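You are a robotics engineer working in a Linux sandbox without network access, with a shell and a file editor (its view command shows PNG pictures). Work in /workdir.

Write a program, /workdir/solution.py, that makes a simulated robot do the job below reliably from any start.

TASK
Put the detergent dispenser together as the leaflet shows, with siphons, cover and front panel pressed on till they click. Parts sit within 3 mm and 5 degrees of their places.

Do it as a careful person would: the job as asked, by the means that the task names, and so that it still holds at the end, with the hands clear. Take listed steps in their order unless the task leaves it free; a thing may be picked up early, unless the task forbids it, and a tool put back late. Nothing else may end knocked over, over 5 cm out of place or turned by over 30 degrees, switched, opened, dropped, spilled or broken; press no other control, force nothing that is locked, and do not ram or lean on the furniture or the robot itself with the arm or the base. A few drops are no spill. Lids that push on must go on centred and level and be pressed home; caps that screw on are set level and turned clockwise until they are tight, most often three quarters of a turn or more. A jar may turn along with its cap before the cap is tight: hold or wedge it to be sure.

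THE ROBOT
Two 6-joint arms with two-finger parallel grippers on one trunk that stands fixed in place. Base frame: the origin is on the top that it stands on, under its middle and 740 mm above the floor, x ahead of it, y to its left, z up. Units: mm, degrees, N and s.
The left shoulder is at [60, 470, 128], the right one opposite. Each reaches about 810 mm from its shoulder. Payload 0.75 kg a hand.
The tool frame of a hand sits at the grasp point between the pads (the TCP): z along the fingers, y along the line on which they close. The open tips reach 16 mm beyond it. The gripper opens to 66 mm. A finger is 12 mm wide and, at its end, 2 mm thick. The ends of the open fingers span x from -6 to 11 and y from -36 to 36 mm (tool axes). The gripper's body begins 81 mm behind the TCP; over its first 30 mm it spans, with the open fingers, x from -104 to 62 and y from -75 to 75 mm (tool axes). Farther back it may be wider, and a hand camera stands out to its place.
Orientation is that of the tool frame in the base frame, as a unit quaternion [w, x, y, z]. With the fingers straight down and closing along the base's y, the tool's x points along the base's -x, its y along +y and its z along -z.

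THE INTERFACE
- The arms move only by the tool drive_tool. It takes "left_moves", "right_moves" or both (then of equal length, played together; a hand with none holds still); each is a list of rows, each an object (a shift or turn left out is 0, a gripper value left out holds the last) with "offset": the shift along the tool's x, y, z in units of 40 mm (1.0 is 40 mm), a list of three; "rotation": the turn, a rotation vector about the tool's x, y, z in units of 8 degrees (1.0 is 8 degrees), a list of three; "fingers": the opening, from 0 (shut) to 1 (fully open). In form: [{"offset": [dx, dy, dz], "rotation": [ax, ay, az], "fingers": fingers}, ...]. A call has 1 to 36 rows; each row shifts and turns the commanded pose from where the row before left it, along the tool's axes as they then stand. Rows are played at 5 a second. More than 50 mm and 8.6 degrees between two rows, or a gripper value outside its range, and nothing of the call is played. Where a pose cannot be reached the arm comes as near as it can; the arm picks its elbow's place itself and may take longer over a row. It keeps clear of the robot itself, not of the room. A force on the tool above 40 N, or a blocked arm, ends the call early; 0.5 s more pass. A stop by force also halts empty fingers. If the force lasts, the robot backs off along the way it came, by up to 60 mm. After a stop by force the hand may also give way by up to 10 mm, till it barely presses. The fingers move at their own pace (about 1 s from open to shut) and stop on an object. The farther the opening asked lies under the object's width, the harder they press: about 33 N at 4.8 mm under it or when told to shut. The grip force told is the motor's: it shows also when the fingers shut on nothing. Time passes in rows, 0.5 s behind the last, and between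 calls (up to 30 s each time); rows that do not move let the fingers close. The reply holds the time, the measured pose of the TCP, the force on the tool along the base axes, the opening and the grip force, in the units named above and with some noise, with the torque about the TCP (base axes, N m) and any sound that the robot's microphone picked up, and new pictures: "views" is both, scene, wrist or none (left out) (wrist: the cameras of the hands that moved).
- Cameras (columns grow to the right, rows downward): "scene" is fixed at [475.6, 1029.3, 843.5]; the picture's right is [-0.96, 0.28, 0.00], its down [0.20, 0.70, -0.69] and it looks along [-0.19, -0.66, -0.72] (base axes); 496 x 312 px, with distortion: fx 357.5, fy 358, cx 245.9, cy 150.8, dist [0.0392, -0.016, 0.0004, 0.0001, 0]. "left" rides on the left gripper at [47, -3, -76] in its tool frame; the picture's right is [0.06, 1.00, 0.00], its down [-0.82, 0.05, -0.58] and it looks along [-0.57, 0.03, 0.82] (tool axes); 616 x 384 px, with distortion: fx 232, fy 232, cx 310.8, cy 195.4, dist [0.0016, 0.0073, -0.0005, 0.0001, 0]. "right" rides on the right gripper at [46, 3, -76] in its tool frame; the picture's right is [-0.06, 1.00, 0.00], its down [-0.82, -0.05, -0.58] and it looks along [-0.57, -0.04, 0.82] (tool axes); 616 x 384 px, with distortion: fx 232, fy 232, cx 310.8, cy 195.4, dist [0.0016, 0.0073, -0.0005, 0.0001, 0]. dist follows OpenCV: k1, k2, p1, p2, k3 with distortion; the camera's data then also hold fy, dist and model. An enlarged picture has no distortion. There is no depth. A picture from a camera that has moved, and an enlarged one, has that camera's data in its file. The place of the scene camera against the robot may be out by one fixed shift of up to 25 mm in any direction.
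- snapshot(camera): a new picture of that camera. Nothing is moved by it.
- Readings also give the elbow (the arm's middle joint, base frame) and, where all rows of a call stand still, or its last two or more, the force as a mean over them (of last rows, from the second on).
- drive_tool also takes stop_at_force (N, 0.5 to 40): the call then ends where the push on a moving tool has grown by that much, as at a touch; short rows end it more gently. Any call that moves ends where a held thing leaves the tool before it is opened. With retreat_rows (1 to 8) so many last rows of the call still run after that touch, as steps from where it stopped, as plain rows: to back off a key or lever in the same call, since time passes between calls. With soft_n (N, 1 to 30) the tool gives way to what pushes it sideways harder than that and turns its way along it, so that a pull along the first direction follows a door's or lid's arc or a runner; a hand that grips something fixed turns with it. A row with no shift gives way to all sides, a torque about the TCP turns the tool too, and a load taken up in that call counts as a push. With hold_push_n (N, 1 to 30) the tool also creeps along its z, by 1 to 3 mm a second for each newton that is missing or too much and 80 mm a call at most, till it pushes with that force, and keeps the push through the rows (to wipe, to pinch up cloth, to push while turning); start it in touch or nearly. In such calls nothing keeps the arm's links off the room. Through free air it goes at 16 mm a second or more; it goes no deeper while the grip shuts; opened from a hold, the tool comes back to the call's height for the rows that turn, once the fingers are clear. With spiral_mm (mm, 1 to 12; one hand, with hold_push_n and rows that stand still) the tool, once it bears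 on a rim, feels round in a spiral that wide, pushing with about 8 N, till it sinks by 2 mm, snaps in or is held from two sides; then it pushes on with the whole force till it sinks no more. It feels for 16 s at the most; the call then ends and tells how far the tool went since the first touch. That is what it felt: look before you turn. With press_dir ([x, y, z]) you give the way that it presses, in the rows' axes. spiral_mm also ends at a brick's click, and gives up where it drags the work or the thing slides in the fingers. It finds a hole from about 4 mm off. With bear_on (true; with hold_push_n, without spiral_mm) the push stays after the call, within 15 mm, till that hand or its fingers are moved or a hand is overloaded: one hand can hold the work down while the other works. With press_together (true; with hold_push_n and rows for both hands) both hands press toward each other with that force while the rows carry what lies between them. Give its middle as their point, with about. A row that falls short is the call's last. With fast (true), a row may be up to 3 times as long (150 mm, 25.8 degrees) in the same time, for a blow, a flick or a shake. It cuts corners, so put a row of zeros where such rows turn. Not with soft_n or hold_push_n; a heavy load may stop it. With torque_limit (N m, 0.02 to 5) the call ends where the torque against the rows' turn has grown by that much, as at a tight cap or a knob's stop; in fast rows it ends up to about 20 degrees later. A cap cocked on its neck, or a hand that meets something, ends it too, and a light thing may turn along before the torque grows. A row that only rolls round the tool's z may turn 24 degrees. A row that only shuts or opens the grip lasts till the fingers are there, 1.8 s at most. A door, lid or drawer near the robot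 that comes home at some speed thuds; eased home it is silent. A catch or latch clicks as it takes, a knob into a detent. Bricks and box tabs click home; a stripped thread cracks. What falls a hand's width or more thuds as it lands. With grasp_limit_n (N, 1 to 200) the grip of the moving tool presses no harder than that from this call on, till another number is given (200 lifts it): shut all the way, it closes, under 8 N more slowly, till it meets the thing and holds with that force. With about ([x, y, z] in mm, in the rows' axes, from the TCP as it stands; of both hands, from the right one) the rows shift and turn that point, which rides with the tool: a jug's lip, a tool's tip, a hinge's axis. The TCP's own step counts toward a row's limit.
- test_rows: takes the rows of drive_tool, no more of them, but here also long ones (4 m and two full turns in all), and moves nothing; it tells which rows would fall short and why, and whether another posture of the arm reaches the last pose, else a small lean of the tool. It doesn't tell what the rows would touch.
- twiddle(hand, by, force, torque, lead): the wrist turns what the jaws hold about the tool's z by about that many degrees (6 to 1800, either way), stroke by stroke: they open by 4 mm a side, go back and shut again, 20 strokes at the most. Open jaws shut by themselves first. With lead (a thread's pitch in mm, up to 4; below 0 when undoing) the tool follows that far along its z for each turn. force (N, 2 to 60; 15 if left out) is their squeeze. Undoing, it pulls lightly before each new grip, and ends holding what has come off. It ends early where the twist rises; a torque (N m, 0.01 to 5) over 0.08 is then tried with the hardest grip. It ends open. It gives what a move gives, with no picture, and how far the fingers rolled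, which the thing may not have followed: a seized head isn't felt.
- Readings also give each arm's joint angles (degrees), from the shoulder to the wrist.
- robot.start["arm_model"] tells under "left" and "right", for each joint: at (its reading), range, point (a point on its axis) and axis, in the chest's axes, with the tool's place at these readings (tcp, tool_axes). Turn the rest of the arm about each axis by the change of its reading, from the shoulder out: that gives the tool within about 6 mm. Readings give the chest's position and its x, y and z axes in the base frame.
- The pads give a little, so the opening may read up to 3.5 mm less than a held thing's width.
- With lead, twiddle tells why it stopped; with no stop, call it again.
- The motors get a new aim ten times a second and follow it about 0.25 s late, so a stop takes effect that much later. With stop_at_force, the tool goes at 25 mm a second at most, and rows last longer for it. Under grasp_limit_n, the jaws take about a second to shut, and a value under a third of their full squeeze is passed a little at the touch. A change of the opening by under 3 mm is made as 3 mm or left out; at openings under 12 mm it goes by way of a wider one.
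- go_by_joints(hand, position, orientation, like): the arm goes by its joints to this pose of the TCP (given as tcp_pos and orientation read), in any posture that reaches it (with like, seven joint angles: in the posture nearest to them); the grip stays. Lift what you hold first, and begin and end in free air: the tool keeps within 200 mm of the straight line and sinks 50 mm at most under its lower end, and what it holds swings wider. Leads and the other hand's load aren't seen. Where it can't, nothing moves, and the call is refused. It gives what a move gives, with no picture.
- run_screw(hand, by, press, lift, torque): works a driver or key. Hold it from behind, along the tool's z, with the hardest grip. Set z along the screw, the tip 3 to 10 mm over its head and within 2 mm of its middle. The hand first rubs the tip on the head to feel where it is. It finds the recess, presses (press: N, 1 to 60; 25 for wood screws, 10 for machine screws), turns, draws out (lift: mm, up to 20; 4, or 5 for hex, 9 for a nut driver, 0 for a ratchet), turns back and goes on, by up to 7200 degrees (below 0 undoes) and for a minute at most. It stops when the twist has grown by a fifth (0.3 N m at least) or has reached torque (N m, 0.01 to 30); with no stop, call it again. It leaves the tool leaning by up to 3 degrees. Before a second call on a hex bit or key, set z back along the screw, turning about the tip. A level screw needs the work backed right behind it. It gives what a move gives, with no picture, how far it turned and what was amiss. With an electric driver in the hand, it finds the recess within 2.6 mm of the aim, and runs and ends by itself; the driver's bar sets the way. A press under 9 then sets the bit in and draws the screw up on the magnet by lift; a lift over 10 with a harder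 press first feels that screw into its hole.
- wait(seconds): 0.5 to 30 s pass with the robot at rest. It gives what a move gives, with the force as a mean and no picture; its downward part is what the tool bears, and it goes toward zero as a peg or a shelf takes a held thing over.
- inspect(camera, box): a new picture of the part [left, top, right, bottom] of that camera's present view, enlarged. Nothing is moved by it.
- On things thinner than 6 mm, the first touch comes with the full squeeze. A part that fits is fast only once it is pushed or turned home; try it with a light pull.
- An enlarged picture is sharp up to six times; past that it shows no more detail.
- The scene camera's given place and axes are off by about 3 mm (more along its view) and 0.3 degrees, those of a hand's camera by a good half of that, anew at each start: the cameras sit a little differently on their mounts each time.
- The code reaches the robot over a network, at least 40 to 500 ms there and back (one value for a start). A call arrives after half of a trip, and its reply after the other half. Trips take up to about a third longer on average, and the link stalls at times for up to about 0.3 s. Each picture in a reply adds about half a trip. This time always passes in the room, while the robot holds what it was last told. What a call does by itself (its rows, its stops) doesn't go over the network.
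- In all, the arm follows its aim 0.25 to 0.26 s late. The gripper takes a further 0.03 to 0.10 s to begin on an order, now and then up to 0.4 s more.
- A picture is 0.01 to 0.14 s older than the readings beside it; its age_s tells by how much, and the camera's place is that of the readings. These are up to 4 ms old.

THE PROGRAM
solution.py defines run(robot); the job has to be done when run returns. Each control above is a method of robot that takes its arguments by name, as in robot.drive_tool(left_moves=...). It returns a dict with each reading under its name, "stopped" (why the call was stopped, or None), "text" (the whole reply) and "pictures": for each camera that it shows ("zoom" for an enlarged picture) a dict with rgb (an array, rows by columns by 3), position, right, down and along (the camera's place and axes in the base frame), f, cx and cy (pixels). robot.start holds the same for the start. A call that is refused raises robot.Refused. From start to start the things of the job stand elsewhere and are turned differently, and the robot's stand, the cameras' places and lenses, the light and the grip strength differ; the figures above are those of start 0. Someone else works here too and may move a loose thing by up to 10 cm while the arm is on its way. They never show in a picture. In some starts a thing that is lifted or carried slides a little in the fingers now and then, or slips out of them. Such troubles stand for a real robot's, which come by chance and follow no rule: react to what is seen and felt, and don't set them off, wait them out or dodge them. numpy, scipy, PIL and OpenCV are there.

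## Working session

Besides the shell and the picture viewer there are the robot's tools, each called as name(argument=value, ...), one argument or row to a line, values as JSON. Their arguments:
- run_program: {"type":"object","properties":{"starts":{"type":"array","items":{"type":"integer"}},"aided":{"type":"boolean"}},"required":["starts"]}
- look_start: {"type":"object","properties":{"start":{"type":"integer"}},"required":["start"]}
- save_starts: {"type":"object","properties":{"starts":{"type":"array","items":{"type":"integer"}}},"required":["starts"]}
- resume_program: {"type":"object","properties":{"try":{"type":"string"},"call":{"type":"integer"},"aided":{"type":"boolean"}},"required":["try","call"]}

Start 0 reads:
t: 0.0
left_tcp_pos: [287.8, 349.1, 355.4]
left_orientation: [-0.008, -0.001, 1.0, 0.004]
left_ft_force: [0.5, -0.3, -0.5]
left_torque: [-0.02, -0.05, -0.01]
left_gripper_width: 65.9
left_grip_force: 0.0
left_joint angles: [28.0, -13.6, 0.0, 79.8, 0.0, 114.9, 28.0]
left_elbow: [48.9, 475.9, 433.8]
right_tcp_pos: [394.7, -470.2, 202.1]
right_orientation: [-0.009, 0.0, 1.0, -0.001]
right_ft_force: [0.3, 1.0, 0.0]
right_torque: [0.0, -0.05, 0.01]
right_gripper_width: 65.9
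right_grip_force: 0.1
right_joint angles: [0.0, -3.7, 0.0, 99.3, -0.1, 85.5, 0.0]
right_elbow: [100.1, -470.1, 430.8]
chest position: [0.0, 0.0, 128.0]
chest axes: [[1.0, 0.0, 0.0], [0.0, 1.0, 0.0], [0.0, 0.0, 1.0]]
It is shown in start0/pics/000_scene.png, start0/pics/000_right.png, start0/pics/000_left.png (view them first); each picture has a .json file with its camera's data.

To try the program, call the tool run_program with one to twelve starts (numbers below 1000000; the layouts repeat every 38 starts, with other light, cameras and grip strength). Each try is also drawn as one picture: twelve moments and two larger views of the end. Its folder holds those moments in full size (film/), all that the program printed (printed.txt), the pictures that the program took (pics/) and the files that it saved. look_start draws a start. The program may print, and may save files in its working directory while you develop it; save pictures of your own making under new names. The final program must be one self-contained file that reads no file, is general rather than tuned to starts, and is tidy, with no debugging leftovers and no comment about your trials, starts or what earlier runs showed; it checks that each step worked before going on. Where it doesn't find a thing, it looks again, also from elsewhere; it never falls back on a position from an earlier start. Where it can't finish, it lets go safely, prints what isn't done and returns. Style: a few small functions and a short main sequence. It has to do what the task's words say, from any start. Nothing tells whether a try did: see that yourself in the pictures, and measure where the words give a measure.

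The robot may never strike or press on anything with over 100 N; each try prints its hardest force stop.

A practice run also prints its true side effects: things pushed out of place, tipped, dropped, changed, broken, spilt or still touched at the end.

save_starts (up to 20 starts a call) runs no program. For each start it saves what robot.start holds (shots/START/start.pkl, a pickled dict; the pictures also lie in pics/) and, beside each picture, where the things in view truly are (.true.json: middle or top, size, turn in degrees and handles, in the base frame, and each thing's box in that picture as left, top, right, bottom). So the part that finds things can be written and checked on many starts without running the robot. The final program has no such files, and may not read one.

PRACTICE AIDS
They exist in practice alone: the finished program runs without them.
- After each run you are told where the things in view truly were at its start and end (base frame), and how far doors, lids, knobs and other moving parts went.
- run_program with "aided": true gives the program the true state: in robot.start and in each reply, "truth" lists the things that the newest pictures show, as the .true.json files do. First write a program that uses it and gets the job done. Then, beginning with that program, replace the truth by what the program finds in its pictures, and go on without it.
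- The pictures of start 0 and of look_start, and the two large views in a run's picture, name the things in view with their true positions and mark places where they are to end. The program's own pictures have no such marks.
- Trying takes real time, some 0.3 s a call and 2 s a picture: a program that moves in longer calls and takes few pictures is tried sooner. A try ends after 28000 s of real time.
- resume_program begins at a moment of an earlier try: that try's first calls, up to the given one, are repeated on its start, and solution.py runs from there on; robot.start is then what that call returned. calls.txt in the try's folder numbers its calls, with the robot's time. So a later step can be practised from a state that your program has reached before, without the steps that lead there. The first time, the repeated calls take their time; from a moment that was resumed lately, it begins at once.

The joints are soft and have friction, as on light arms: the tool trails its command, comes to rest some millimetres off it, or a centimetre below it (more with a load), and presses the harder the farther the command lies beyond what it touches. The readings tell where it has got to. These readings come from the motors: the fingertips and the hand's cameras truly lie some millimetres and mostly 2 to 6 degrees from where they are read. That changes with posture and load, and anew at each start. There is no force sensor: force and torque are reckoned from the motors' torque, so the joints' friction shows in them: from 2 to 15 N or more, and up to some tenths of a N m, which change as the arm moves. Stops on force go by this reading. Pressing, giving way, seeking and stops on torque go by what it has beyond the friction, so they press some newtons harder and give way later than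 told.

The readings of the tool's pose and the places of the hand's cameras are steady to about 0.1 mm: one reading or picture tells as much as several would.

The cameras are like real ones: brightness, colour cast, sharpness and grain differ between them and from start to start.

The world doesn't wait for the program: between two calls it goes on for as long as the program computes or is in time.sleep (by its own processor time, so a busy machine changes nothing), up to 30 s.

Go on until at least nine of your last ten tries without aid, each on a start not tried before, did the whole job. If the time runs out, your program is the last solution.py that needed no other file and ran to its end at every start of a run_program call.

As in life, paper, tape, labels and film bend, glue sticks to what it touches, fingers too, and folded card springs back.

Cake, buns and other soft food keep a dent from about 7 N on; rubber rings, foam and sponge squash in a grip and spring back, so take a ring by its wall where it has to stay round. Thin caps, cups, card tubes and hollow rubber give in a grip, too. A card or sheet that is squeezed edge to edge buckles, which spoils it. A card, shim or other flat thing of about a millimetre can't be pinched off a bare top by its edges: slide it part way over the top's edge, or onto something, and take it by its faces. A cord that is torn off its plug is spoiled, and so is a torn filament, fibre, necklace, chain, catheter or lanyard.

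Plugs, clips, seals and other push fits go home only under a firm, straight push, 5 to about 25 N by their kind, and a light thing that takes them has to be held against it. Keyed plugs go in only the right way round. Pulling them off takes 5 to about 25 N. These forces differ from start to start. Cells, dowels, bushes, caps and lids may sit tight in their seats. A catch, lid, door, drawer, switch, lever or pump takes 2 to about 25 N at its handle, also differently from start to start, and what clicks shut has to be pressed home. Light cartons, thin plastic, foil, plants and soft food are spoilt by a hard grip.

```bash
cd /workdir; ls -laR . | head -50; cat start0/pics/*.json; nproc; free -g; python3 -c "import cv2, scipy, numpy; print(cv2.__version__, scipy.__version__, numpy.__version__)"
```

```text
.:
total 16
drwxr-xr-x  4 agent agent 4096 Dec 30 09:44 .
drwxr-xr-x 22 root  root  4096 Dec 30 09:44 ..
drwxr-xr-x  2 agent agent 4096 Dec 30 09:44 pics
drwxr-xr-x  3 agent agent 4096 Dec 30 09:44 start0

./pics:
total 8
drwxr-xr-x 2 agent agent 4096 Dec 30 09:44 .
drwxr-xr-x 4 agent agent 4096 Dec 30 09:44 ..

./start0:
total 12
drwxr-xr-x 3 agent agent 4096 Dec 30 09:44 .
drwxr-xr-x 4 agent agent 4096 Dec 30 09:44 ..
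drwxr-xr-x 2 agent agent 4096 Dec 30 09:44 pics

./start0/pics:
total 900
drwxr-xr-x 2 agent agent   4096 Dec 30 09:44 .
drwxr-xr-x 3 agent agent   4096 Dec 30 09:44 ..
-rw-r--r-- 1 agent agent    273 Jan  1  1970 000_left.json
-rw-r--r-- 1 agent agent 351241 Jan  1  1970 000_left.png
-rw-r--r-- 1 agent agent    275 Jan  1  1970 000_right.json
-rw-r--r-- 1 agent agent 283350 Jan  1  1970 000_right.png
-rw-r--r-- 1 agent agent    271 Jan  1  1970 000_scene.json
-rw-r--r-- 1 agent agent 259565 Jan  1  1970 000_scene.png
{"position": [241.8, 345.5, 432.4], "right": [-0.0606, 0.9981, 0.0094], "down": [0.8248, 0.0448, 0.5635], "along": [0.5621, 0.0419, -0.8261], "f": 232.0, "cx": 310.8, "cy": 195.4, "fy": 232.0, "dist": [0.0016, 0.0073, -0.0005, 0.0001, 0], "model": "radial", "age_s": 0.046}{"position": [348.6, -467.6, 279.6], "right": [0.0606, 0.9982, -0.0043], "down": [0.8265, -0.0478, 0.5609], "along": [0.5597, -0.0376, -0.8278], "f": 232.0, "cx": 310.8, "cy": 195.4, "fy": 232.0, "dist": [0.0016, 0.0073, -0.0005, 0.0001, 0], "model": "radial", "age_s": 0.05}{"position": [475.6, 1029.3, 843.5], "right": [-0.9603, 0.2788, 0.0], "down": [0.2021, 0.6962, -0.6888], "along": [-0.192, -0.6615, -0.725], "f": 357.5, "cx": 245.9, "cy": 150.8, "fy": 358.0, "dist": [0.0392, -0.016, 0.0004, 0.0001, 0], "model": "radial", "age_s": 0.059}2
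               total        used        free      shared  buff/cache   available
Mem:               3           0           3           0           0           3
Swap:              0           0           0
4.12.0 1.16.1 2.3.5
```

View /workdir/start0/pics/000_scene.png

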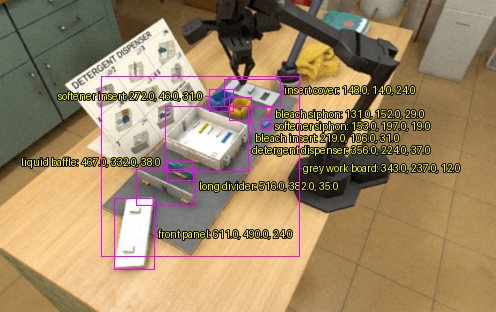

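View /workdir/start0/pics/000_right.png

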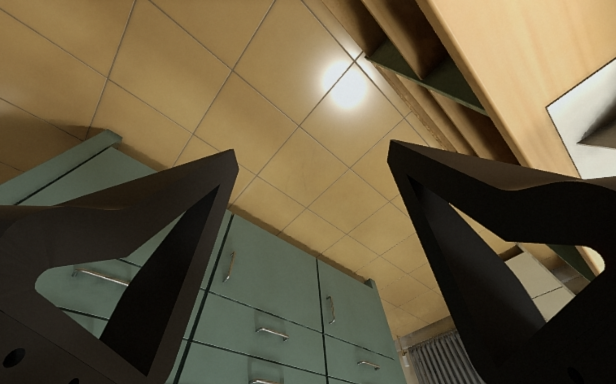

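View /workdir/start0/pics/000_left.png

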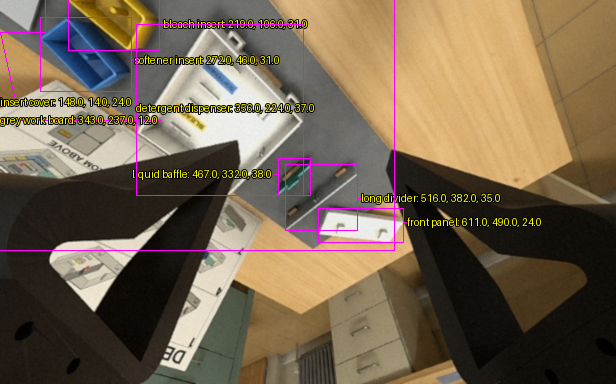

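save_starts(
  starts=[0,1,2,3,4,5,6,7,8,9,10,11,12,13,14,15,16,17,18,19],
)

```text
shots/0: start.pkl, pics/000_scene.true.json, pics/000_right.true.json, pics/000_left.true.json
shots/1: start.pkl, pics/000_scene.true.json, pics/000_right.true.json, pics/000_left.true.json
shots/2: start.pkl, pics/000_scene.true.json, pics/000_right.true.json, pics/000_left.true.json
shots/3: start.pkl, pics/000_scene.true.json, pics/000_right.true.json, pics/000_left.true.json
shots/4: start.pkl, pics/000_scene.true.json, pics/000_right.true.json, pics/000_left.true.json
shots/5: start.pkl, pics/000_scene.true.json, pics/000_right.true.json, pics/000_left.true.json
shots/6: start.pkl, pics/000_scene.true.json, pics/000_right.true.json, pics/000_left.true.json
shots/7: start.pkl, pics/000_scene.true.json, pics/000_right.true.json, pics/000_left.true.json
shots/8: start.pkl, pics/000_scene.true.json, pics/000_right.true.json, pics/000_left.true.json
shots/9: start.pkl, pics/000_scene.true.json, pics/000_right.true.json, pics/000_left.true.json
shots/10: start.pkl, pics/000_scene.true.json, pics/000_right.true.json, pics/000_left.true.json
shots/11: start.pkl, pics/000_scene.true.json, pics/000_right.true.json, pics/000_left.true.json
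shots/12: start.pkl, pics/000_scene.true.json, pics/000_right.true.json, pics/000_left.true.json
shots/13: start.pkl, pics/000_scene.true.json, pics/000_right.true.json, pics/000_left.true.json
shots/14: start.pkl, pics/000_scene.true.json, pics/000_right.true.json, pics/000_left.true.json
shots/15: start.pkl, pics/000_scene.true.json, pics/000_right.true.json, pics/000_left.true.json
shots/16: start.pkl, pics/000_scene.true.json, pics/000_right.true.json, pics/000_left.true.json
shots/17: start.pkl, pics/000_scene.true.json, pics/000_right.true.json, pics/000_left.true.json
shots/18: start.pkl, pics/000_scene.true.json, pics/000_right.true.json, pics/000_left.true.json
shots/19: start.pkl, pics/000_scene.true.json, pics/000_right.true.json, pics/000_left.true.json
```

look_start(
  start=1,
)

```text
t: 0.0
left_tcp_pos: [286.6, 344.8, 347.0]
left_orientation: [-0.007, -0.001, 1.0, 0.004]
left_ft_force: [0.2, -0.1, -0.3]
left_torque: [0.0, 0.01, -0.01]
left_gripper_width: 66.0
left_grip_force: 0.1
left_joint angles: [28.9, -14.2, 0.0, 82.0, 0.0, 113.1, 28.9]
left_elbow: [46.1, 477.9, 432.9]
right_tcp_pos: [394.7, -469.6, 202.3]
right_orientation: [-0.009, 0.002, 1.0, 0.0]
right_ft_force: [0.2, 0.6, 0.8]
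right_torque: [0.0, 0.04, -0.02]
right_gripper_width: 66.0
right_grip_force: 0.0
right_joint angles: [0.0, -3.7, 0.0, 99.3, 0.0, 85.4, 0.2]
right_elbow: [100.0, -470.0, 430.9]
chest position: [-0.0, 0.0, 128.0]
chest axes: [[1.0, 0.0, 0.0], [0.0, 1.0, 0.0], [0.0, 0.0, 1.0]]
pictures: runs/002_start1/pics/000_scene.png, runs/002_start1/pics/000_right.png, runs/002_start1/pics/000_left.png
```

```bash
cd /workdir; ls; cat shots/0/pics/000_scene.true.json; echo; cat shots/0/pics/000_left.true.json; echo; python3 -c "
import pickle
d=pickle.load(open('shots/0/start.pkl','rb'))
for k,v in d.items():
    if k!='pictures': print(k,':',v)
print({k:list(v.keys()) for k,v in d['pictures'].items()})
"
```

```text
pics
runs
shots
start0
{"time_s": 0.0, "things": [{"name": "long divider", "centre": [516.0, 382.0, 35.0], "size": [193.0, 15.0, 48.0], "yaw": -45.0, "tilt": 0, "foot_top_z": [11.0, 59.0], "box": [136, 169, 195, 205]}, {"name": "liquid baffle", "centre": [467.0, 332.0, 38.0], "size": [87.0, 3.0, 54.0], "yaw": -45.0, "tilt": 0, "foot_top_z": [11.0, 65.0], "box": [167, 161, 193, 180]}, {"name": "softener insert", "centre": [272.0, 46.0, 31.0], "size": [70.0, 52.0, 40.0], "yaw": -153.0, "tilt": 0, "foot_top_z": [11.0, 51.0], "box": [209, 89, 233, 111]}, {"name": "bleach insert", "centre": [219.0, 106.0, 31.0], "size": [70.0, 52.0, 40.0], "yaw": -135.0, "tilt": 0, "foot_top_z": [11.0, 51.0], "box": [229, 97, 251, 120]}, {"name": "softener siphon", "centre": [153.0, 197.0, 19.0], "size": [16.0, 16.0, 35.0], "yaw": -58.0, "tilt": 89, "foot_top_z": [8.0, 30.0], "box": [261, 120, 271, 129]}, {"name": "bleach siphon", "centre": [131.0, 152.0, 29.0], "size": [16.0, 16.0, 35.0], "yaw": -135.0, "tilt": 0, "foot_top_z": [11.0, 46.0], "box": [266, 107, 271, 117]}, {"name": "insert cover",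 "centre": [148.0, 14.0, 24.0], "size": [78.0, 200.0, 25.0], "yaw": -135.0, "tilt": 0, "foot_top_z": [11.0, 36.0], "box": [224, 79, 280, 106]}, {"name": "front panel", "centre": [611.0, 490.0, 24.0], "size": [190.0, 28.0, 72.0], "yaw": -103.0, "tilt": 87, "foot_top_z": [0.0, 47.0], "box": [114, 198, 154, 269]}, {"name": "detergent dispenser", "centre": [356.0, 224.0, 37.0], "size": [178.0, 213.0, 52.0], "yaw": -135.0, "tilt": 0, "foot_top_z": [11.0, 63.0], "box": [165, 106, 248, 171]}, {"name": "grey work board", "centre": [343.0, 237.0, 12.0], "size": [700.0, 300.0, 23.0], "yaw": -135.0, "tilt": 0, "foot_top_z": [0.0, 23.0], "box": [101, 76, 299, 256]}]}
{"time_s": 0.0, "things": [{"name": "long divider", "centre": [516.0, 382.0, 35.0], "size": [193.0, 15.0, 48.0], "yaw": -45.0, "tilt": 0, "foot_top_z": [11.0, 59.0], "box": [285, 164, 357, 230]}, {"name": "liquid baffle", "centre": [467.0, 332.0, 38.0], "size": [87.0, 3.0, 54.0], "yaw": -45.0, "tilt": 0, "foot_top_z": [11.0, 65.0], "box": [278, 158, 310, 195]}, {"name": "softener insert", "centre": [272.0, 46.0, 31.0], "size": [70.0, 52.0, 40.0], "yaw": -153.0, "tilt": 0, "foot_top_z": [11.0, 51.0], "box": [40, 17, 131, 91]}, {"name": "bleach insert", "centre": [219.0, 106.0, 31.0], "size": [70.0, 52.0, 40.0], "yaw": -135.0, "tilt": 0, "foot_top_z": [11.0, 51.0], "box": [68, -5, 159, 50]}, {"name": "softener siphon", "centre": [153.0, 197.0, 19.0], "size": [16.0, 16.0, 35.0], "yaw": -58.0, "tilt": 89, "foot_top_z": [8.0, 30.0]}, {"name": "bleach siphon", "centre": [131.0, 152.0, 29.0], "size": [16.0, 16.0, 35.0], "yaw": -135.0, "tilt": 0, "foot_top_z": [11.0, 46.0]}, {"name": "insert cover", "centre": [148.0, 14.0, 24.0], "size": [78.0, 200.0, 25.0], "yaw": -135.0, "tilt": 0, "foot_top_z": [11.0, 36.0], "box": [-16, -9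, 45, 32]}, {"name": "front panel", "centre": [611.0, 490.0, 24.0], "size": [190.0, 28.0, 72.0], "yaw": -103.0, "tilt": 87, "foot_top_z": [0.0, 47.0], "box": [318, 208, 403, 242]}, {"name": "detergent dispenser", "centre": [356.0, 224.0, 37.0], "size": [178.0, 213.0, 52.0], "yaw": -135.0, "tilt": 0, "foot_top_z": [11.0, 63.0], "box": [136, 24, 303, 195]}, {"name": "grey work board", "centre": [343.0, 237.0, 12.0], "size": [700.0, 300.0, 23.0], "yaw": -135.0, "tilt": 0, "foot_top_z": [0.0, 23.0], "box": [-16, -9, 394, 250]}]}
stopped : None
text : t: 0.0
left_tcp_pos: [287.8, 349.1, 355.4]
left_orientation: [-0.008, -0.001, 1.0, 0.004]
left_ft_force: [0.5, -0.3, -0.5]
left_torque: [-0.02, -0.05, -0.01]
left_gripper_width: 65.9
left_grip_force: 0.0
left_joint angles: [28.0, -13.6, 0.0, 79.8, 0.0, 114.9, 28.0]
left_elbow: [48.9, 475.9, 433.8]
right_tcp_pos: [394.7, -470.2, 202.1]
right_orientation: [-0.009, 0.0, 1.0, -0.001]
right_ft_force: [0.3, 1.0, 0.0]
right_torque: [0.0, -0.05, 0.01]
right_gripper_width: 65.9
right_grip_force: 0.1
right_joint angles: [0.0, -3.7, 0.0, 99.3, -0.1, 85.5, 0.0]
right_elbow: [100.1, -470.1, 430.8]
chest position: [0.0, 0.0, 128.0]
chest axes: [[1.0, 0.0, 0.0], [0.0, 1.0, 0.0], [0.0, 0.0, 1.0]]
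t : 0.0
left_tcp_pos : [287.8, 349.1, 355.4]
left_orientation : [-0.008, -0.001, 1.0, 0.004]
left_ft_force : [0.5, -0.3, -0.5]
left_torque : [-0.02, -0.05, -0.01]
left_gripper_width : 65.9
left_grip_force : 0.0
left_joint angles : [28.0, -13.6, 0.0, 79.8, 0.0, 114.9, 28.0]
left_elbow : [48.9, 475.9, 433.8]
right_tcp_pos : [394.7, -470.2, 202.1]
right_orientation : [-0.009, 0.0, 1.0, -0.001]
right_ft_force : [0.3, 1.0, 0.0]
right_torque : [0.0, -0.05, 0.01]
right_gripper_width : 65.9
right_grip_force : 0.1
right_joint angles : [0.0, -3.7, 0.0, 99.3, -0.1, 85.5, 0.0]
right_elbow : [100.1, -470.1, 430.8]
chest position : [0.0, 0.0, 128.0]
chest axes : [[1.0, 0.0, 0.0], [0.0, 1.0, 0.0], [0.0, 0.0, 1.0]]
arm_model : {'left': {'at': [28.0, -13.62, 0.01, 79.75, -0.04, 114.95, 28.0], 'range': [[-175.0, 175.0], [-104.0, 70.0], [0.0, 0.0], [2.0, 178.0], [-175.0, 175.0], [-105.0, 126.0], [-175.0, 175.0]], 'point': [[60.0, 470.0, -48.0], [60.0, 470.0, 0.0], [60.0, 470.0, 0.0], [48.7, 476.0, 305.6], [210.2, 390.1, 386.5], [291.0, 347.2, 427.0], [289.3, 348.2, 322.3]], 'axis': [[0.0, 0.0, -1.0], [0.4695, 0.8829, 0.0], [0.0, 0.0, 0.0], [0.4695, 0.8829, 0.0], [-0.8074, 0.4294, -0.4046], [0.4693, 0.8831, 0.0006], [0.0164, -0.0094, 0.9998]], 'slides': [False, False, False, False, False, False, False], 'tcp': [287.8, 349.1, 227.3], 'tool_axes': [[-0.9999, -0.0011, 0.0156], [-0.0009, 1.0, 0.0094], [-0.0156, 0.0094, -0.9998]]}, 'right': {'at': [0.05, -3.73, 0.0, 99.33, -0.13, 85.5, 0.04], 'range': [[-175.0, 175.0], [-104.0, 70.0], [0.0, 0.0], [2.0, 178.0], [-175.0, 175.0], [-105.0, 126.0], [-175.0, 175.0]], 'point': [[60.0, -470.0, -48.0], [60.0, -470.0, 0.0], [60.0, -470.0, 0.0], [99.9, -470.0, 303.3], [299.0, -469.8, 283.7], [398.5, -469.7, 274.0], [396.5, -470.0, 169.2]], 'axis': [[0.0, 0.0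, 1.0], [-0.0008, 1.0, 0.0], [0.0, 0.0, 0.0], [-0.0008, 1.0, 0.0], [0.9952, 0.0008, -0.0977], [-0.001, 1.0, -0.0022], [-0.0194, -0.0023, -0.9998]], 'slides': [False, False, False, False, False, False, False], 'tcp': [394.7, -470.2, 74.2], 'tool_axes': [[-0.9998, 0.0006, 0.0186], [0.0005, 1.0, -0.0023], [-0.0186, -0.0023, -0.9998]]}}
{'scene': ['position', 'right', 'down', 'along', 'f', 'cx', 'cy', 'fy', 'dist', 'model', 'age_s', 'rgb'], 'right': ['position', 'right', 'down', 'along', 'f', 'cx', 'cy', 'fy', 'dist', 'model', 'age_s', 'rgb'], 'left': ['position', 'right', 'down', 'along', 'f', 'cx', 'cy', 'fy', 'dist', 'model', 'age_s', 'rgb']}
```

View /workdir/runs/002_start1/pics/000_scene.png

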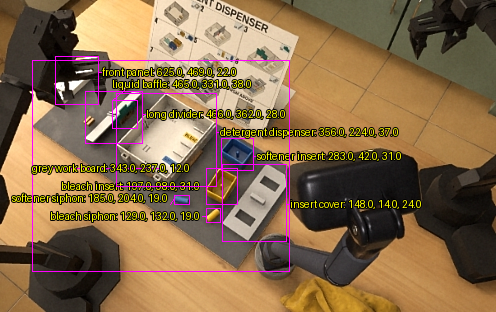

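save_starts(
  starts=[20,21,22,23,24,25,26,27,28,29,30,31,32,33,34,35,36,37,38,39],
)

```text
shots/20: start.pkl, pics/000_scene.true.json, pics/000_right.true.json, pics/000_left.true.json
shots/21: start.pkl, pics/000_scene.true.json, pics/000_right.true.json, pics/000_left.true.json
shots/22: start.pkl, pics/000_scene.true.json, pics/000_right.true.json, pics/000_left.true.json
shots/23: start.pkl, pics/000_scene.true.json, pics/000_right.true.json, pics/000_left.true.json
shots/24: start.pkl, pics/000_scene.true.json, pics/000_right.true.json, pics/000_left.true.json
shots/25: start.pkl, pics/000_scene.true.json, pics/000_right.true.json, pics/000_left.true.json
shots/26: start.pkl, pics/000_scene.true.json, pics/000_right.true.json, pics/000_left.true.json
shots/27: start.pkl, pics/000_scene.true.json, pics/000_right.true.json, pics/000_left.true.json
shots/28: start.pkl, pics/000_scene.true.json, pics/000_right.true.json, pics/000_left.true.json
shots/29: start.pkl, pics/000_scene.true.json, pics/000_right.true.json, pics/000_left.true.json
shots/30: start.pkl, pics/000_scene.true.json, pics/000_right.true.json, pics/000_left.true.json
shots/31: start.pkl, pics/000_scene.true.json, pics/000_right.true.json, pics/000_left.true.json
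shots/32: start.pkl, pics/000_scene.true.json, pics/000_right.true.json, pics/000_left.true.json
shots/33: start.pkl, pics/000_scene.true.json, pics/000_right.true.json, pics/000_left.true.json
shots/34: start.pkl, pics/000_scene.true.json, pics/000_right.true.json, pics/000_left.true.json
shots/35: start.pkl, pics/000_scene.true.json, pics/000_right.true.json, pics/000_left.true.json
shots/36: start.pkl, pics/000_scene.true.json, pics/000_right.true.json, pics/000_left.true.json
shots/37: start.pkl, pics/000_scene.true.json, pics/000_right.true.json, pics/000_left.true.json
shots/38: start.pkl, pics/000_scene.true.json, pics/000_right.true.json, pics/000_left.true.json
shots/39: start.pkl, pics/000_scene.true.json, pics/000_right.true.json, pics/000_left.true.json
```

```bash
cd /workdir; mkdir -p dev; cat > dev/tab.py <<'E'
import json,pickle,numpy as np
T={}
for s in range(40):
    d=pickle.load(open(f'shots/{s}/start.pkl','rb'))
    th={}
    for c in('scene','left','right'):
        for t in json.load(open(f'shots/{s}/pics/000_{c}.true.json'))['things']:
            th[t['name']]=t
    T[s]=th
    p=d['pictures']['scene']
    print(s,d['left_tcp_pos'],d['right_tcp_pos'],d['chest position'],p['position'],p['f'],p['rgb'].shape, d['pictures']['left']['f'],d['pictures']['left']['rgb'].shape)
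names=sorted({n for th in T.values() for n in th})
for n in names:
    print(n)
    for s in T:
        t=T[s].get(n)
        if t: print('  ',s,t['centre'],t['size'],t['yaw'],t['tilt'],t['foot_top_z'],{k:v for k,v in t.items() if k not in('name','centre','size','yaw','tilt','foot_top_z','box')} or '')
E
python3 dev/tab.py > dev/tab.txt; head -42 dev/tab.txt; grep -v '^  ' dev/tab.txt | tail -n +41; grep -A40 '^detergent' dev/tab.txt | cut -c1-100
```

```text
0 [287.8, 349.1, 355.4] [394.7, -470.2, 202.1] [0.0, 0.0, 128.0] [ 475.6 1029.3  843.5] 357.5 (312, 496, 3) 232.0 (384, 616, 3)
1 [286.6, 344.8, 347.0] [394.7, -469.6, 202.3] [-0.0, 0.0, 128.0] [-231.1  110.9 1030.9] 424.7 (312, 496, 3) 232.0 (384, 616, 3)
2 [350.2, 362.8, 306.5] [394.7, -470.3, 202.4] [0.2, -0.1, 128.0] [ 466.2 1028.3  724.2] 424.7 (312, 496, 3) 232.0 (384, 616, 3)
3 [321.1, 416.5, 344.5] [395.0, -470.3, 202.5] [-0.0, 0.0, 127.9] [-210.   102.  1045.5] 419.8 (312, 496, 3) 232.0 (384, 616, 3)
4 [275.7, 385.8, 294.7] [394.4, -469.0, 202.2] [-0.1, -0.0, 128.0] [-505.1   48.3  735.1] 391.6 (312, 496, 3) 232.0 (384, 616, 3)
5 [340.8, 392.8, 291.1] [394.6, -469.9, 202.2] [0.1, 0.1, 128.1] [-446.2   35.   789. ] 383.0 (312, 496, 3) 232.0 (384, 616, 3)
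6 [315.8, 346.7, 325.1] [395.0, -469.9, 202.7] [0.0, 0.0, 128.0] [560.2 978.4 683.9] 414.5 (312, 496, 3) 232.0 (384, 616, 3)
7 [300.8, 357.9, 310.7] [394.6, -470.4, 201.9] [0.0, -0.3, 127.9] [596.9 910.5 836.8] 368.5 (312, 496, 3) 232.0 (384, 616, 3)
8 [290.4, 302.3, 328.8] [395.2, -469.3, 202.6] [0.1, 0.0, 128.0] [ 497.6 1025.3  704.7] 416.1 (312, 496, 3) 232.0 (384, 616, 3)
9 [252.2, 335.1, 344.9] [395.3, -468.6, 202.5] [0.2, 0.0, 128.1] [-750.9   41.1  980.8] 424.7 (312, 496, 3) 232.0 (384, 616, 3)
10 [358.8, 460.4, 308.4] [395.0, -469.9, 202.3] [0.0, -0.1, 128.1] [-448.8  174.1  819.7] 418.3 (312, 496, 3) 232.0 (384, 616, 3)
11 [376.2, 408.2, 276.4] [394.9, -469.6, 202.7] [-0.0, 0.1, 128.1] [ 516.1 1966.6 1489.5] 424.7 (312, 496, 3) 232.0 (384, 616, 3)
12 [313.2, 347.1, 331.5] [394.8, -470.0, 202.6] [0.0, 0.2, 128.0] [ 440.8 1194.5 1087.8] 424.7 (312, 496, 3) 232.0 (384, 616, 3)
13 [277.5, 391.8, 358.1] [394.9, -469.8, 202.7] [0.0, 0.0, 128.1] [-486.5   12.2  800.5] 372.2 (312, 496, 3) 232.0 (384, 616, 3)
14 [298.1, 331.2, 260.1] [394.9, -469.8, 202.0] [-0.1, 0.1, 128.1] [-462.2  131.8  796.2] 424.7 (312, 496, 3) 232.0 (384, 616, 3)
15 [338.0, 379.5, 269.0] [395.0, -470.2, 202.6] [-0.1, 0.1, 127.9] [ 575.8 1727.5 1152.9] 424.7 (312, 496, 3) 232.0 (384, 616, 3)
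16 [293.4, 452.2, 341.8] [394.9, -469.7, 202.5] [0.0, 0.1, 127.8] [ 524.3 1508.7 1416.5] 424.7 (312, 496, 3) 232.0 (384, 616, 3)
17 [290.9, 385.8, 259.8] [395.2, -470.0, 202.3] [0.0, 0.2, 128.0] [-267.7   45.8 1005. ] 424.7 (312, 496, 3) 232.0 (384, 616, 3)
18 [285.4, 306.3, 354.4] [394.6, -469.5, 202.2] [0.2, -0.1, 128.0] [-533.5   66.2  689.8] 391.9 (312, 496, 3) 232.0 (384, 616, 3)
19 [321.6, 432.6, 313.6] [395.1, -469.8, 202.6] [0.0, -0.0, 128.1] [-412.1  136.8 1341. ] 424.7 (312, 496, 3) 232.0 (384, 616, 3)
20 [270.2, 361.1, 332.5] [394.6, -470.2, 202.1] [-0.0, -0.1, 128.0] [-580.9   32.7 1183.3] 424.7 (312, 496, 3) 232.0 (384, 616, 3)
21 [269.4, 321.2, 360.7] [394.7, -470.1, 202.1] [0.0, -0.1, 128.0] [682.6 922.9 712.8] 424.7 (312, 496, 3) 232.0 (384, 616, 3)
22 [335.2, 447.9, 325.6] [394.8, -469.6, 202.0] [-0.1, -0.0, 128.1] [ 388.5 1518.7 1270.9] 424.7 (312, 496, 3) 232.0 (384, 616, 3)
23 [335.0, 435.0, 335.2] [394.8, -469.7, 202.0] [0.0, -0.1, 127.9] [-781.8  140.2  954.7] 424.7 (312, 496, 3) 232.0 (384, 616, 3)
24 [290.0, 433.1, 297.6] [394.8, -469.7, 202.2] [0.1, 0.1, 128.1] [666.  988.  711.2] 377.7 (312, 496, 3) 232.0 (384, 616, 3)
25 [279.2, 312.6, 331.3] [394.9, -470.3, 202.2] [0.1, 0.0, 128.0] [680.1 982.8 761.3] 393.8 (312, 496, 3) 232.0 (384, 616, 3)
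26 [313.7, 447.1, 253.0] [394.8, -469.7, 202.3] [0.1, 0.1, 128.1] [-744.9 -275.6  886.1] 424.7 (312, 496, 3) 232.0 (384, 616, 3)
27 [361.3, 392.6, 307.3] [395.1, -469.3, 202.8] [0.2, 0.0, 128.1] [ 650.  1213.9 1043.6] 424.7 (312, 496, 3) 232.0 (384, 616, 3)
28 [281.2, 310.9, 349.2] [395.0, -469.3, 202.4] [-0.0, -0.0, 128.1] [-501.4   91.8  729.7] 389.2 (312, 496, 3) 232.0 (384, 616, 3)
29 [319.0, 480.7, 278.6] [394.7, -469.6, 202.1] [0.0, 0.0, 128.1] [-947.5 -146.3 1349.3] 424.7 (312, 496, 3) 232.0 (384, 616, 3)
30 [288.6, 303.4, 320.6] [394.8, -469.7, 202.1] [-0.2, 0.1, 128.2] [ 534.4 1061.1  733.8] 366.3 (312, 496, 3) 232.0 (384, 616, 3)
31 [365.1, 388.0, 287.6] [394.8, -470.2, 202.2] [-0.0, -0.3, 128.0] [ 623.9 1275.8 1015.8] 424.7 (312, 496, 3) 232.0 (384, 616, 3)
32 [376.5, 463.5, 261.1] [394.8, -469.7, 202.5] [-0.1, -0.2, 128.0] [ 186.9  468.4 1113.6] 424.7 (312, 496, 3) 232.0 (384, 616, 3)
33 [267.4, 401.3, 336.6] [395.0, -470.2, 202.5] [0.1, -0.1, 128.2] [ 509.7 1634.4 1185.3] 424.7 (312, 496, 3) 232.0 (384, 616, 3)
34 [275.6, 414.0, 345.7] [394.8, -469.8, 202.2] [0.1, 0.2, 128.0] [ 544.6 1098.4  368.4] 424.7 (312, 496, 3) 232.0 (384, 616, 3)
35 [348.4, 466.2, 308.0] [394.6, -470.0, 202.2] [0.1, 0.2, 128.0] [ 689.8 1551.1 1177.1] 424.7 (312, 496, 3) 232.0 (384, 616, 3)
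36 [336.7, 469.2, 296.9] [394.9, -468.8, 202.4] [-0.1, 0.0, 128.1] [-776.8  -35.1 1545.6] 424.7 (312, 496, 3) 232.0 (384, 616, 3)
37 [334.7, 453.4, 266.1] [394.8, -470.2, 202.5] [-0.0, -0.0, 128.0] [ 625.5 1460.6 1415.2] 424.7 (312, 496, 3) 232.0 (384, 616, 3)
38 [328.8, 463.6, 316.5] [394.8, -470.2, 202.5] [-0.0, -0.1, 128.1] [-243.   152.1 1047.8] 409.2 (312, 496, 3) 232.0 (384, 616, 3)
39 [308.6, 439.1, 351.7] [394.9, -469.8, 202.2] [-0.0, 0.1, 128.0] [ 577.  1573.7 1260.1] 424.7 (312, 496, 3) 232.0 (384, 616, 3)
bleach insert
   0 [219.0, 106.0, 31.0] [70.0, 52.0, 40.0] -135.0 0 [11.0, 51.0] 
bleach insert
bleach siphon
detergent dispenser
dispenser leaflet
front panel
grey work board
insert cover
liquid baffle
long divider
softener insert
softener siphon
detergent dispenser
   0 [356.0, 224.0, 37.0] [178.0, 213.0, 52.0] -135.0 0 [11.0, 63.0] 
   1 [356.0, 224.0, 37.0] [178.0, 213.0, 52.0] -135.0 0 [11.0, 63.0] 
   2 [356.0, 224.0, 37.0] [178.0, 213.0, 52.0] -135.0 0 [11.0, 63.0] 
   3 [356.0, 224.0, 37.0] [178.0, 213.0, 52.0] -135.0 0 [11.0, 63.0] 
   4 [356.0, 224.0, 37.0] [178.0, 213.0, 52.0] -135.0 0 [11.0, 63.0] 
   5 [356.0, 224.0, 37.0] [178.0, 213.0, 52.0] -135.0 0 [11.0, 63.0] 
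   6 [356.0, 224.0, 37.0] [178.0, 213.0, 52.0] -135.0 0 [11.0, 63.0] 
   7 [356.0, 224.0, 37.0] [178.0, 213.0, 52.0] -135.0 0 [11.0, 63.0] 
   8 [356.0, 224.0, 37.0] [178.0, 213.0, 52.0] -135.0 0 [11.0, 63.0] 
   9 [356.0, 224.0, 37.0] [178.0, 213.0, 52.0] -135.0 0 [11.0, 63.0] 
   10 [356.0, 224.0, 37.0] [178.0, 213.0, 52.0] -135.0 0 [11.0, 63.0] 
   11 [356.0, 224.0, 37.0] [178.0, 213.0, 52.0] -135.0 0 [11.0, 63.0] 
   12 [356.0, 224.0, 37.0] [178.0, 213.0, 52.0] -135.0 0 [11.0, 63.0] 
   13 [321.0, 259.0, 37.0] [178.0, 213.0, 52.0] -135.0 0 [11.0, 63.0] 
   14 [356.0, 224.0, 37.0] [178.0, 213.0, 52.0] -135.0 0 [11.0, 63.0] 
   15 [321.0, 259.0, 37.0] [178.0, 213.0, 52.0] -135.0 0 [11.0, 63.0] 
   16 [356.0, 224.0, 37.0] [178.0, 213.0, 52.0] -135.0 0 [11.0, 63.0] 
   17 [356.0, 224.0, 37.0] [178.0, 213.0, 52.0] -135.0 0 [11.0, 63.0] 
   18 [356.0, 224.0, 37.0] [178.0, 213.0, 52.0] -135.0 0 [11.0, 63.0] 
   19 [356.0, 224.0, 37.0] [178.0, 213.0, 52.0] -135.0 0 [11.0, 63.0] 
   20 [356.0, 224.0, 37.0] [178.0, 213.0, 52.0] -135.0 0 [11.0, 63.0] 
   21 [356.0, 224.0, 37.0] [178.0, 213.0, 52.0] -135.0 0 [11.0, 63.0] 
   22 [356.0, 224.0, 37.0] [178.0, 213.0, 52.0] -135.0 0 [11.0, 63.0] 
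   23 [356.0, 224.0, 37.0] [178.0, 213.0, 52.0] -135.0 0 [11.0, 63.0] 
   24 [356.0, 224.0, 37.0] [178.0, 213.0, 52.0] -135.0 0 [11.0, 63.0] 
   25 [356.0, 224.0, 37.0] [178.0, 213.0, 52.0] -135.0 0 [11.0, 63.0] 
   26 [356.0, 224.0, 37.0] [178.0, 213.0, 52.0] -135.0 0 [11.0, 63.0] 
   27 [356.0, 224.0, 37.0] [178.0, 213.0, 52.0] -135.0 0 [11.0, 63.0] 
   28 [356.0, 224.0, 37.0] [178.0, 213.0, 52.0] -135.0 0 [11.0, 63.0] 
   29 [356.0, 224.0, 37.0] [178.0, 213.0, 52.0] -135.0 0 [11.0, 63.0] 
   30 [356.0, 224.0, 37.0] [178.0, 213.0, 52.0] -135.0 0 [11.0, 63.0] 
   31 [356.0, 224.0, 37.0] [178.0, 213.0, 52.0] -135.0 0 [11.0, 63.0] 
   32 [356.0, 224.0, 37.0] [178.0, 213.0, 52.0] -135.0 0 [11.0, 63.0] 
   33 [356.0, 224.0, 37.0] [178.0, 213.0, 52.0] -135.0 0 [11.0, 63.0] 
   34 [356.0, 224.0, 37.0] [178.0, 213.0, 52.0] -135.0 0 [11.0, 63.0] 
   35 [356.0, 224.0, 37.0] [178.0, 213.0, 52.0] -135.0 0 [11.0, 63.0] 
   36 [356.0, 224.0, 37.0] [178.0, 213.0, 52.0] -135.0 0 [11.0, 63.0] 
   37 [356.0, 224.0, 37.0] [178.0, 213.0, 52.0] -135.0 0 [11.0, 63.0] 
   38 [356.0, 224.0, 37.0] [178.0, 213.0, 52.0] -135.0 0 [11.0, 63.0] 
   39 [356.0, 224.0, 37.0] [178.0, 213.0, 52.0] -135.0 0 [11.0, 63.0] 
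```

```bash
cd /workdir; cat > dev/tab2.py <<'E'
import json,pickle,numpy as np
T={}
for s in range(40):
    th={}
    for c in('scene','left','right'):
        for t in json.load(open(f'shots/{s}/pics/000_{c}.true.json'))['things']:
            th[t['name']]=t
    T[s]=th
# board frame
names=['detergent dispenser','long divider','liquid baffle','softener insert','bleach insert','softener siphon','bleach siphon','insert cover','front panel']
print(names)
for s in T:
    b=T[s]['grey work board']; a=np.radians(b['yaw']); R=np.array([[np.cos(a),np.sin(a)],[-np.sin(a),np.cos(a)]])
    o=f"{s:2d} B{b['centre'][0]:.0f},{b['centre'][1]:.0f},{b['yaw']:.0f}"
    for n in names:
        t=T[s].get(n)
        if not t: o+='|--';continue
        p=R@(np.array(t['centre'][:2])-b['centre'][:2])
        o+=f"|{p[0]:.0f},{p[1]:.0f},{(t['yaw']-b['yaw']+180)%360-180:.0f}"+(f" t{t['tilt']}" if t['tilt'] else '')
    print(o)
for n in names+['grey work board','dispenser leaflet']:
    print(n,{tuple(T[s][n]['size']) for s in T if n in T[s]},{(T[s][n]['tilt'],T[s][n]['centre'][2],tuple(T[s][n]['foot_top_z'])) for s in T if n in T[s]})
print({(tuple(T[s]['dispenser leaflet']['centre']),T[s]['dispenser leaflet']['yaw']) for s in T if 'dispenser leaflet' in T[s]})
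E
python3 dev/tab2.py
```

```text
['detergent dispenser', 'long divider', 'liquid baffle', 'softener insert', 'bleach insert', 'softener siphon', 'bleach siphon', 'insert cover', 'front panel']
 0 B343,237,-135|0,18,0|-225,20,90|-155,21,90|185,85,-18|180,5,0|163,-106,77 t89|210,-90,0|296,20,0|-368,11,32 t87
 1 B343,237,-135|0,18,0|-175,-1,-90 t61|-153,20,90 t7|180,95,0|202,-5,95|135,-88,-67 t89|226,-77,-12 t90|296,20,0|-363,35,-89 t103
 2 B343,237,-135|0,18,0|-119,28,-89 t90|-155,21,90|185,126,90|202,-10,-53|151,-90,0|210,-90,0|296,20,0|-286,27,167 t90
 3 B343,237,-135|0,18,0|-225,20,90|-155,21,90|193,115,20|180,5,0|151,-90,0|210,-90,0|296,20,0|-332,7,-101 t90
 4 B343,237,-135|0,18,0|-225,20,90|-155,21,90|161,122,-83|209,32,0|137,-102,71 t90|210,-90,0|296,20,0|-298,20,-90
 5 B343,237,-135|0,18,0|-225,20,90|-155,21,90|199,105,-57|180,5,0|151,-76,-8 t90|210,-90,0|296,20,0|-298,20,-90
 6 B343,237,-135|0,18,0|-225,20,90|-155,21,90|145,112,32|190,-25,119|151,-90,0|210,-90,0|296,20,0|-298,20,-90
 7 B343,237,-135|0,18,0|-225,20,90|-155,21,90|180,95,0|177,-6,-33|153,-72,44 t90|194,-76,-148 t90|296,20,0|-339,2,-95 t90
 8 B343,237,-135|0,18,0|-189,64,81 t90|-155,21,90|150,106,118|180,5,0|141,-110,-10 t90|210,-90,0|296,20,0|-314,13,88 t90
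 9 B343,237,-135|0,18,0|-225,20,90|-155,21,90|180,95,0|152,-29,32|151,-90,0|210,-90,0|296,20,0|-298,20,-90
10 B343,237,-135|0,18,0|-181,69,84 t84|-153,20,90 t6|180,95,0|194,-15,-24|151,-90,0|210,-90,0|296,20,0|-344,13,174 t90
11 B343,237,-135|0,18,0|-225,20,90|-155,21,90|144,110,-90|180,5,0|--|210,-90,0|296,20,0|-283,24,81 t90
12 B343,237,-135|0,18,0|-225,20,90|-155,21,90|158,110,-90|204,12,96|151,-90,0|196,-73,90 t90|296,20,0|-323,11,77 t90
13 B308,272,-135|0,18,0|-175,4,-90 t60|-153,20,90 t7|197,98,-51|180,5,0|150,-91,0|211,-91,0|296,20,0|-298,20,-90
14 B343,237,-135|0,18,0|-225,20,90|-155,21,90|180,95,0|157,-7,108|151,-90,0|210,-90,0|296,20,0|-336,15,112 t90
15 B308,272,-135|0,18,0|-225,20,90|-155,19,90|158,120,109|180,5,0|134,-74,26 t90|211,-91,0|296,20,0|-365,13,-163 t92
16 B343,237,-135|0,18,0|-225,20,90|-155,21,90|174,123,28|149,-9,-58|151,-90,0|210,-90,0|296,20,0|-363,9,-21 t92
17 B343,237,-135|0,18,0|-225,20,90|-155,21,90|142,110,96|180,5,0|151,-90,0|210,-90,0|--|-351,5,19 t88
18 B343,237,-135|0,18,0|-225,20,90|-155,21,90|186,110,156|147,-25,-174|173,-108,140 t90|210,-90,0|296,20,0|-298,20,-90
19 B343,237,-135|0,18,0|-225,20,90|-155,21,90|157,126,-168|152,-12,146|151,-90,0|191,-81,-16 t90|296,20,0|-346,30,24 t90
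20 B343,237,-135|0,18,0|-179,-32,-86 t84|-153,20,90 t5|177,80,18|165,-24,114|151,-90,0|210,-90,0|296,20,0|-288,12,103 t90
21 B343,237,-135|0,18,0|-225,20,90|-155,21,90|152,87,117|192,-22,47|151,-90,0|210,-90,0|296,20,0|-298,20,-90
22 B343,237,-135|0,18,0|-225,20,90|-155,21,90|185,110,-156|180,5,0|153,-100,-52 t90|210,-90,0|296,20,0|-298,20,-90
23 B343,237,-135|0,18,0|-225,20,90|-155,21,90|193,87,-31|146,-27,41|151,-90,0|210,-90,0|296,20,0|-363,16,139 t86
24 B343,237,-135|0,18,0|-116,-17,-87 t90|-155,21,90|149,95,-62|209,-8,76|163,-87,-176 t89|208,-109,-110 t89|296,20,0|-330,8,-81 t90
25 B343,237,-135|0,18,0|-182,28,90 t81|-153,20,90 t6|180,95,0|180,5,0|172,-91,-111 t89|210,-90,0|296,20,0|-354,23,-105 t100
26 B343,237,-135|0,18,0|-225,20,90|-155,21,90|193,103,119|150,-7,15|173,-91,49 t90|210,-90,0|296,20,0|-353,8,104 t79
27 B343,237,-135|0,18,0|-105,-18,-90 t56|-155,21,90|129,127,-89|193,-21,-32|151,-90,0|210,-90,0|296,20,0|-349,12,95 t90
28 B343,237,-135|0,18,0|-225,20,90|-155,21,90|180,95,0|180,5,0|151,-90,0|210,-90,0|296,20,0|-298,20,-90
29 B343,237,-135|0,18,0|-225,20,90|-155,21,90|139,102,-79|185,-18,9|151,-90,0|206,-105,-180 t90|296,20,0|-298,20,-90
30 B343,237,-135|0,18,0|-225,20,90|-155,21,90|192,98,150|168,-5,-80|151,-90,0|226,-106,0 t90|296,20,0|-346,6,-144 t90
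31 B343,237,-135|0,18,0|-225,20,90|-155,21,90|161,115,-121|159,1,-70|173,-94,81 t90|212,-76,118 t90|296,20,0|-357,29,64 t83
32 B343,237,-135|0,18,0|-225,20,90|-155,21,90|199,115,-129|180,5,0|137,-65,109 t90|216,-83,69 t90|296,20,0|-298,20,-90
33 B343,237,-135|0,18,0|-225,20,90|-155,21,90|170,80,-165|155,-8,98|140,-74,41 t90|229,-71,-27 t90|296,20,0|-349,37,-70 t90
34 B343,237,-135|0,18,0|-190,-29,127 t90|-155,21,90|180,95,0|153,11,-81|133,-99,44 t90|221,-106,131 t90|296,20,0|-298,20,-90
35 B343,237,-135|0,18,0|-225,20,90|-155,21,90|180,95,0|171,-3,128|156,-107,114 t90|221,-95,-12 t90|296,20,0|-298,20,-90
36 B343,237,-135|0,18,0|-225,20,90|-155,21,90|180,95,0|173,21,-162|151,-90,0|210,-90,0|296,20,0|-369,24,-83 t100
37 B343,237,-135|0,18,0|-225,20,90|-155,21,90|158,117,37|180,5,0|156,-106,103 t90|210,-90,0|296,20,0|-364,18,83 t80
38 B343,237,-135|0,18,0|-225,20,90|-155,21,90|185,85,-18|180,5,0|163,-106,77 t89|210,-90,0|296,20,0|-368,11,32 t87
39 B343,237,-135|0,18,0|-175,-1,-90 t61|-153,20,90 t7|180,95,0|202,-5,95|135,-88,-67 t89|226,-77,-12 t90|296,20,0|-363,35,-89 t103
detergent dispenser {(178.0, 213.0, 52.0)} {(0, 37.0, (11.0, 63.0))}
long divider {(193.0, 15.0, 48.0)} {(60, 28.0, (10.0, 46.0)), (90, 19.0, (11.0, 26.0)), (61, 28.0, (9.0, 46.0)), (90, 19.0, (5.0, 32.0)), (56, 29.0, (9.0, 49.0)), (81, 22.0, (10.0, 33.0)), (0, 35.0, (11.0, 59.0)), (84, 21.0, (3.0, 38.0)), (84, 21.0, (5.0, 37.0))}
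liquid baffle {(87.0, 3.0, 54.0)} {(5, 38.0, (11.0, 65.0)), (6, 38.0, (11.0, 65.0)), (0, 38.0, (11.0, 65.0)), (7, 38.0, (11.0, 65.0))}
softener insert {(70.0, 52.0, 40.0)} {(0, 31.0, (11.0, 51.0))}
bleach insert {(70.0, 52.0, 40.0)} {(0, 31.0, (11.0, 51.0))}
softener siphon {(16.0, 16.0, 35.0)} {(0, 29.0, (11.0, 46.0)), (90, 19.0, (11.0, 27.0)), (89, 19.0, (8.0, 30.0)), (90, 19.0, (8.0, 30.0))}
bleach siphon {(16.0, 16.0, 35.0)} {(0, 29.0, (11.0, 46.0)), (90, 19.0, (11.0, 27.0)), (89, 19.0, (8.0, 30.0)), (90, 19.0, (8.0, 30.0))}
insert cover {(78.0, 200.0, 25.0)} {(0, 24.0, (11.0, 36.0))}
front panel {(190.0, 28.0, 72.0)} {(92, 24.0, (0.0, 48.0)), (103, 22.0, (0.0, 45.0)), (79, 25.0, (0.0, 50.0)), (88, 25.0, (0.0, 50.0)), (100, 25.0, (0.0, 50.0)), (87, 24.0, (0.0, 47.0)), (90, 25.0, (11.0, 40.0)), (80, 23.0, (0.0, 46.0)), (83, 24.0, (0.0, 49.0)), (0, 47.0, (11.0, 83.0)), (100, 22.0, (0.0, 44.0)), (86, 24.0, (0.0, 48.0))}
grey work board {(700.0, 300.0, 23.0)} {(0, 12.0, (0.0, 23.0))}
dispenser leaflet {(420.0, 193.0, 265.0)} {(0, 133.0, (0.0, 265.0))}
{((502.0, 78.0, 133.0), -135.0), ((560.0, 54.0, 133.0), -134.0), ((538.0, 33.0, 133.0), -133.0), ((536.0, 36.0, 133.0), -138.0), ((563.0, 46.0, 133.0), -136.0), ((496.0, 1.0, 133.0), -138.0), ((592.0, 79.0, 133.0), -134.0), ((541.0, 65.0, 133.0), -135.0), ((530.0, 38.0, 133.0), -134.0), ((526.0, 48.0, 133.0), -135.0), ((572.0, 69.0, 133.0), -136.0), ((601.0, 117.0, 133.0), -134.0), ((519.0, 7.0, 133.0), -136.0)}
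```

```bash
cd /workdir; cat > dev/mont.py <<'E'
import pickle,numpy as np,cv2
ims=[]
for s in range(12):
    d=pickle.load(open(f'shots/{s}/start.pkl','rb'))
    ims.append(d['pictures']['scene']['rgb'])
m=np.vstack([np.hstack(ims[i:i+3]) for i in range(0,12,3)])
cv2.imwrite('dev/m.png',m[...,::-1])
E
python3 dev/mont.py
```

```text
(no output)
```

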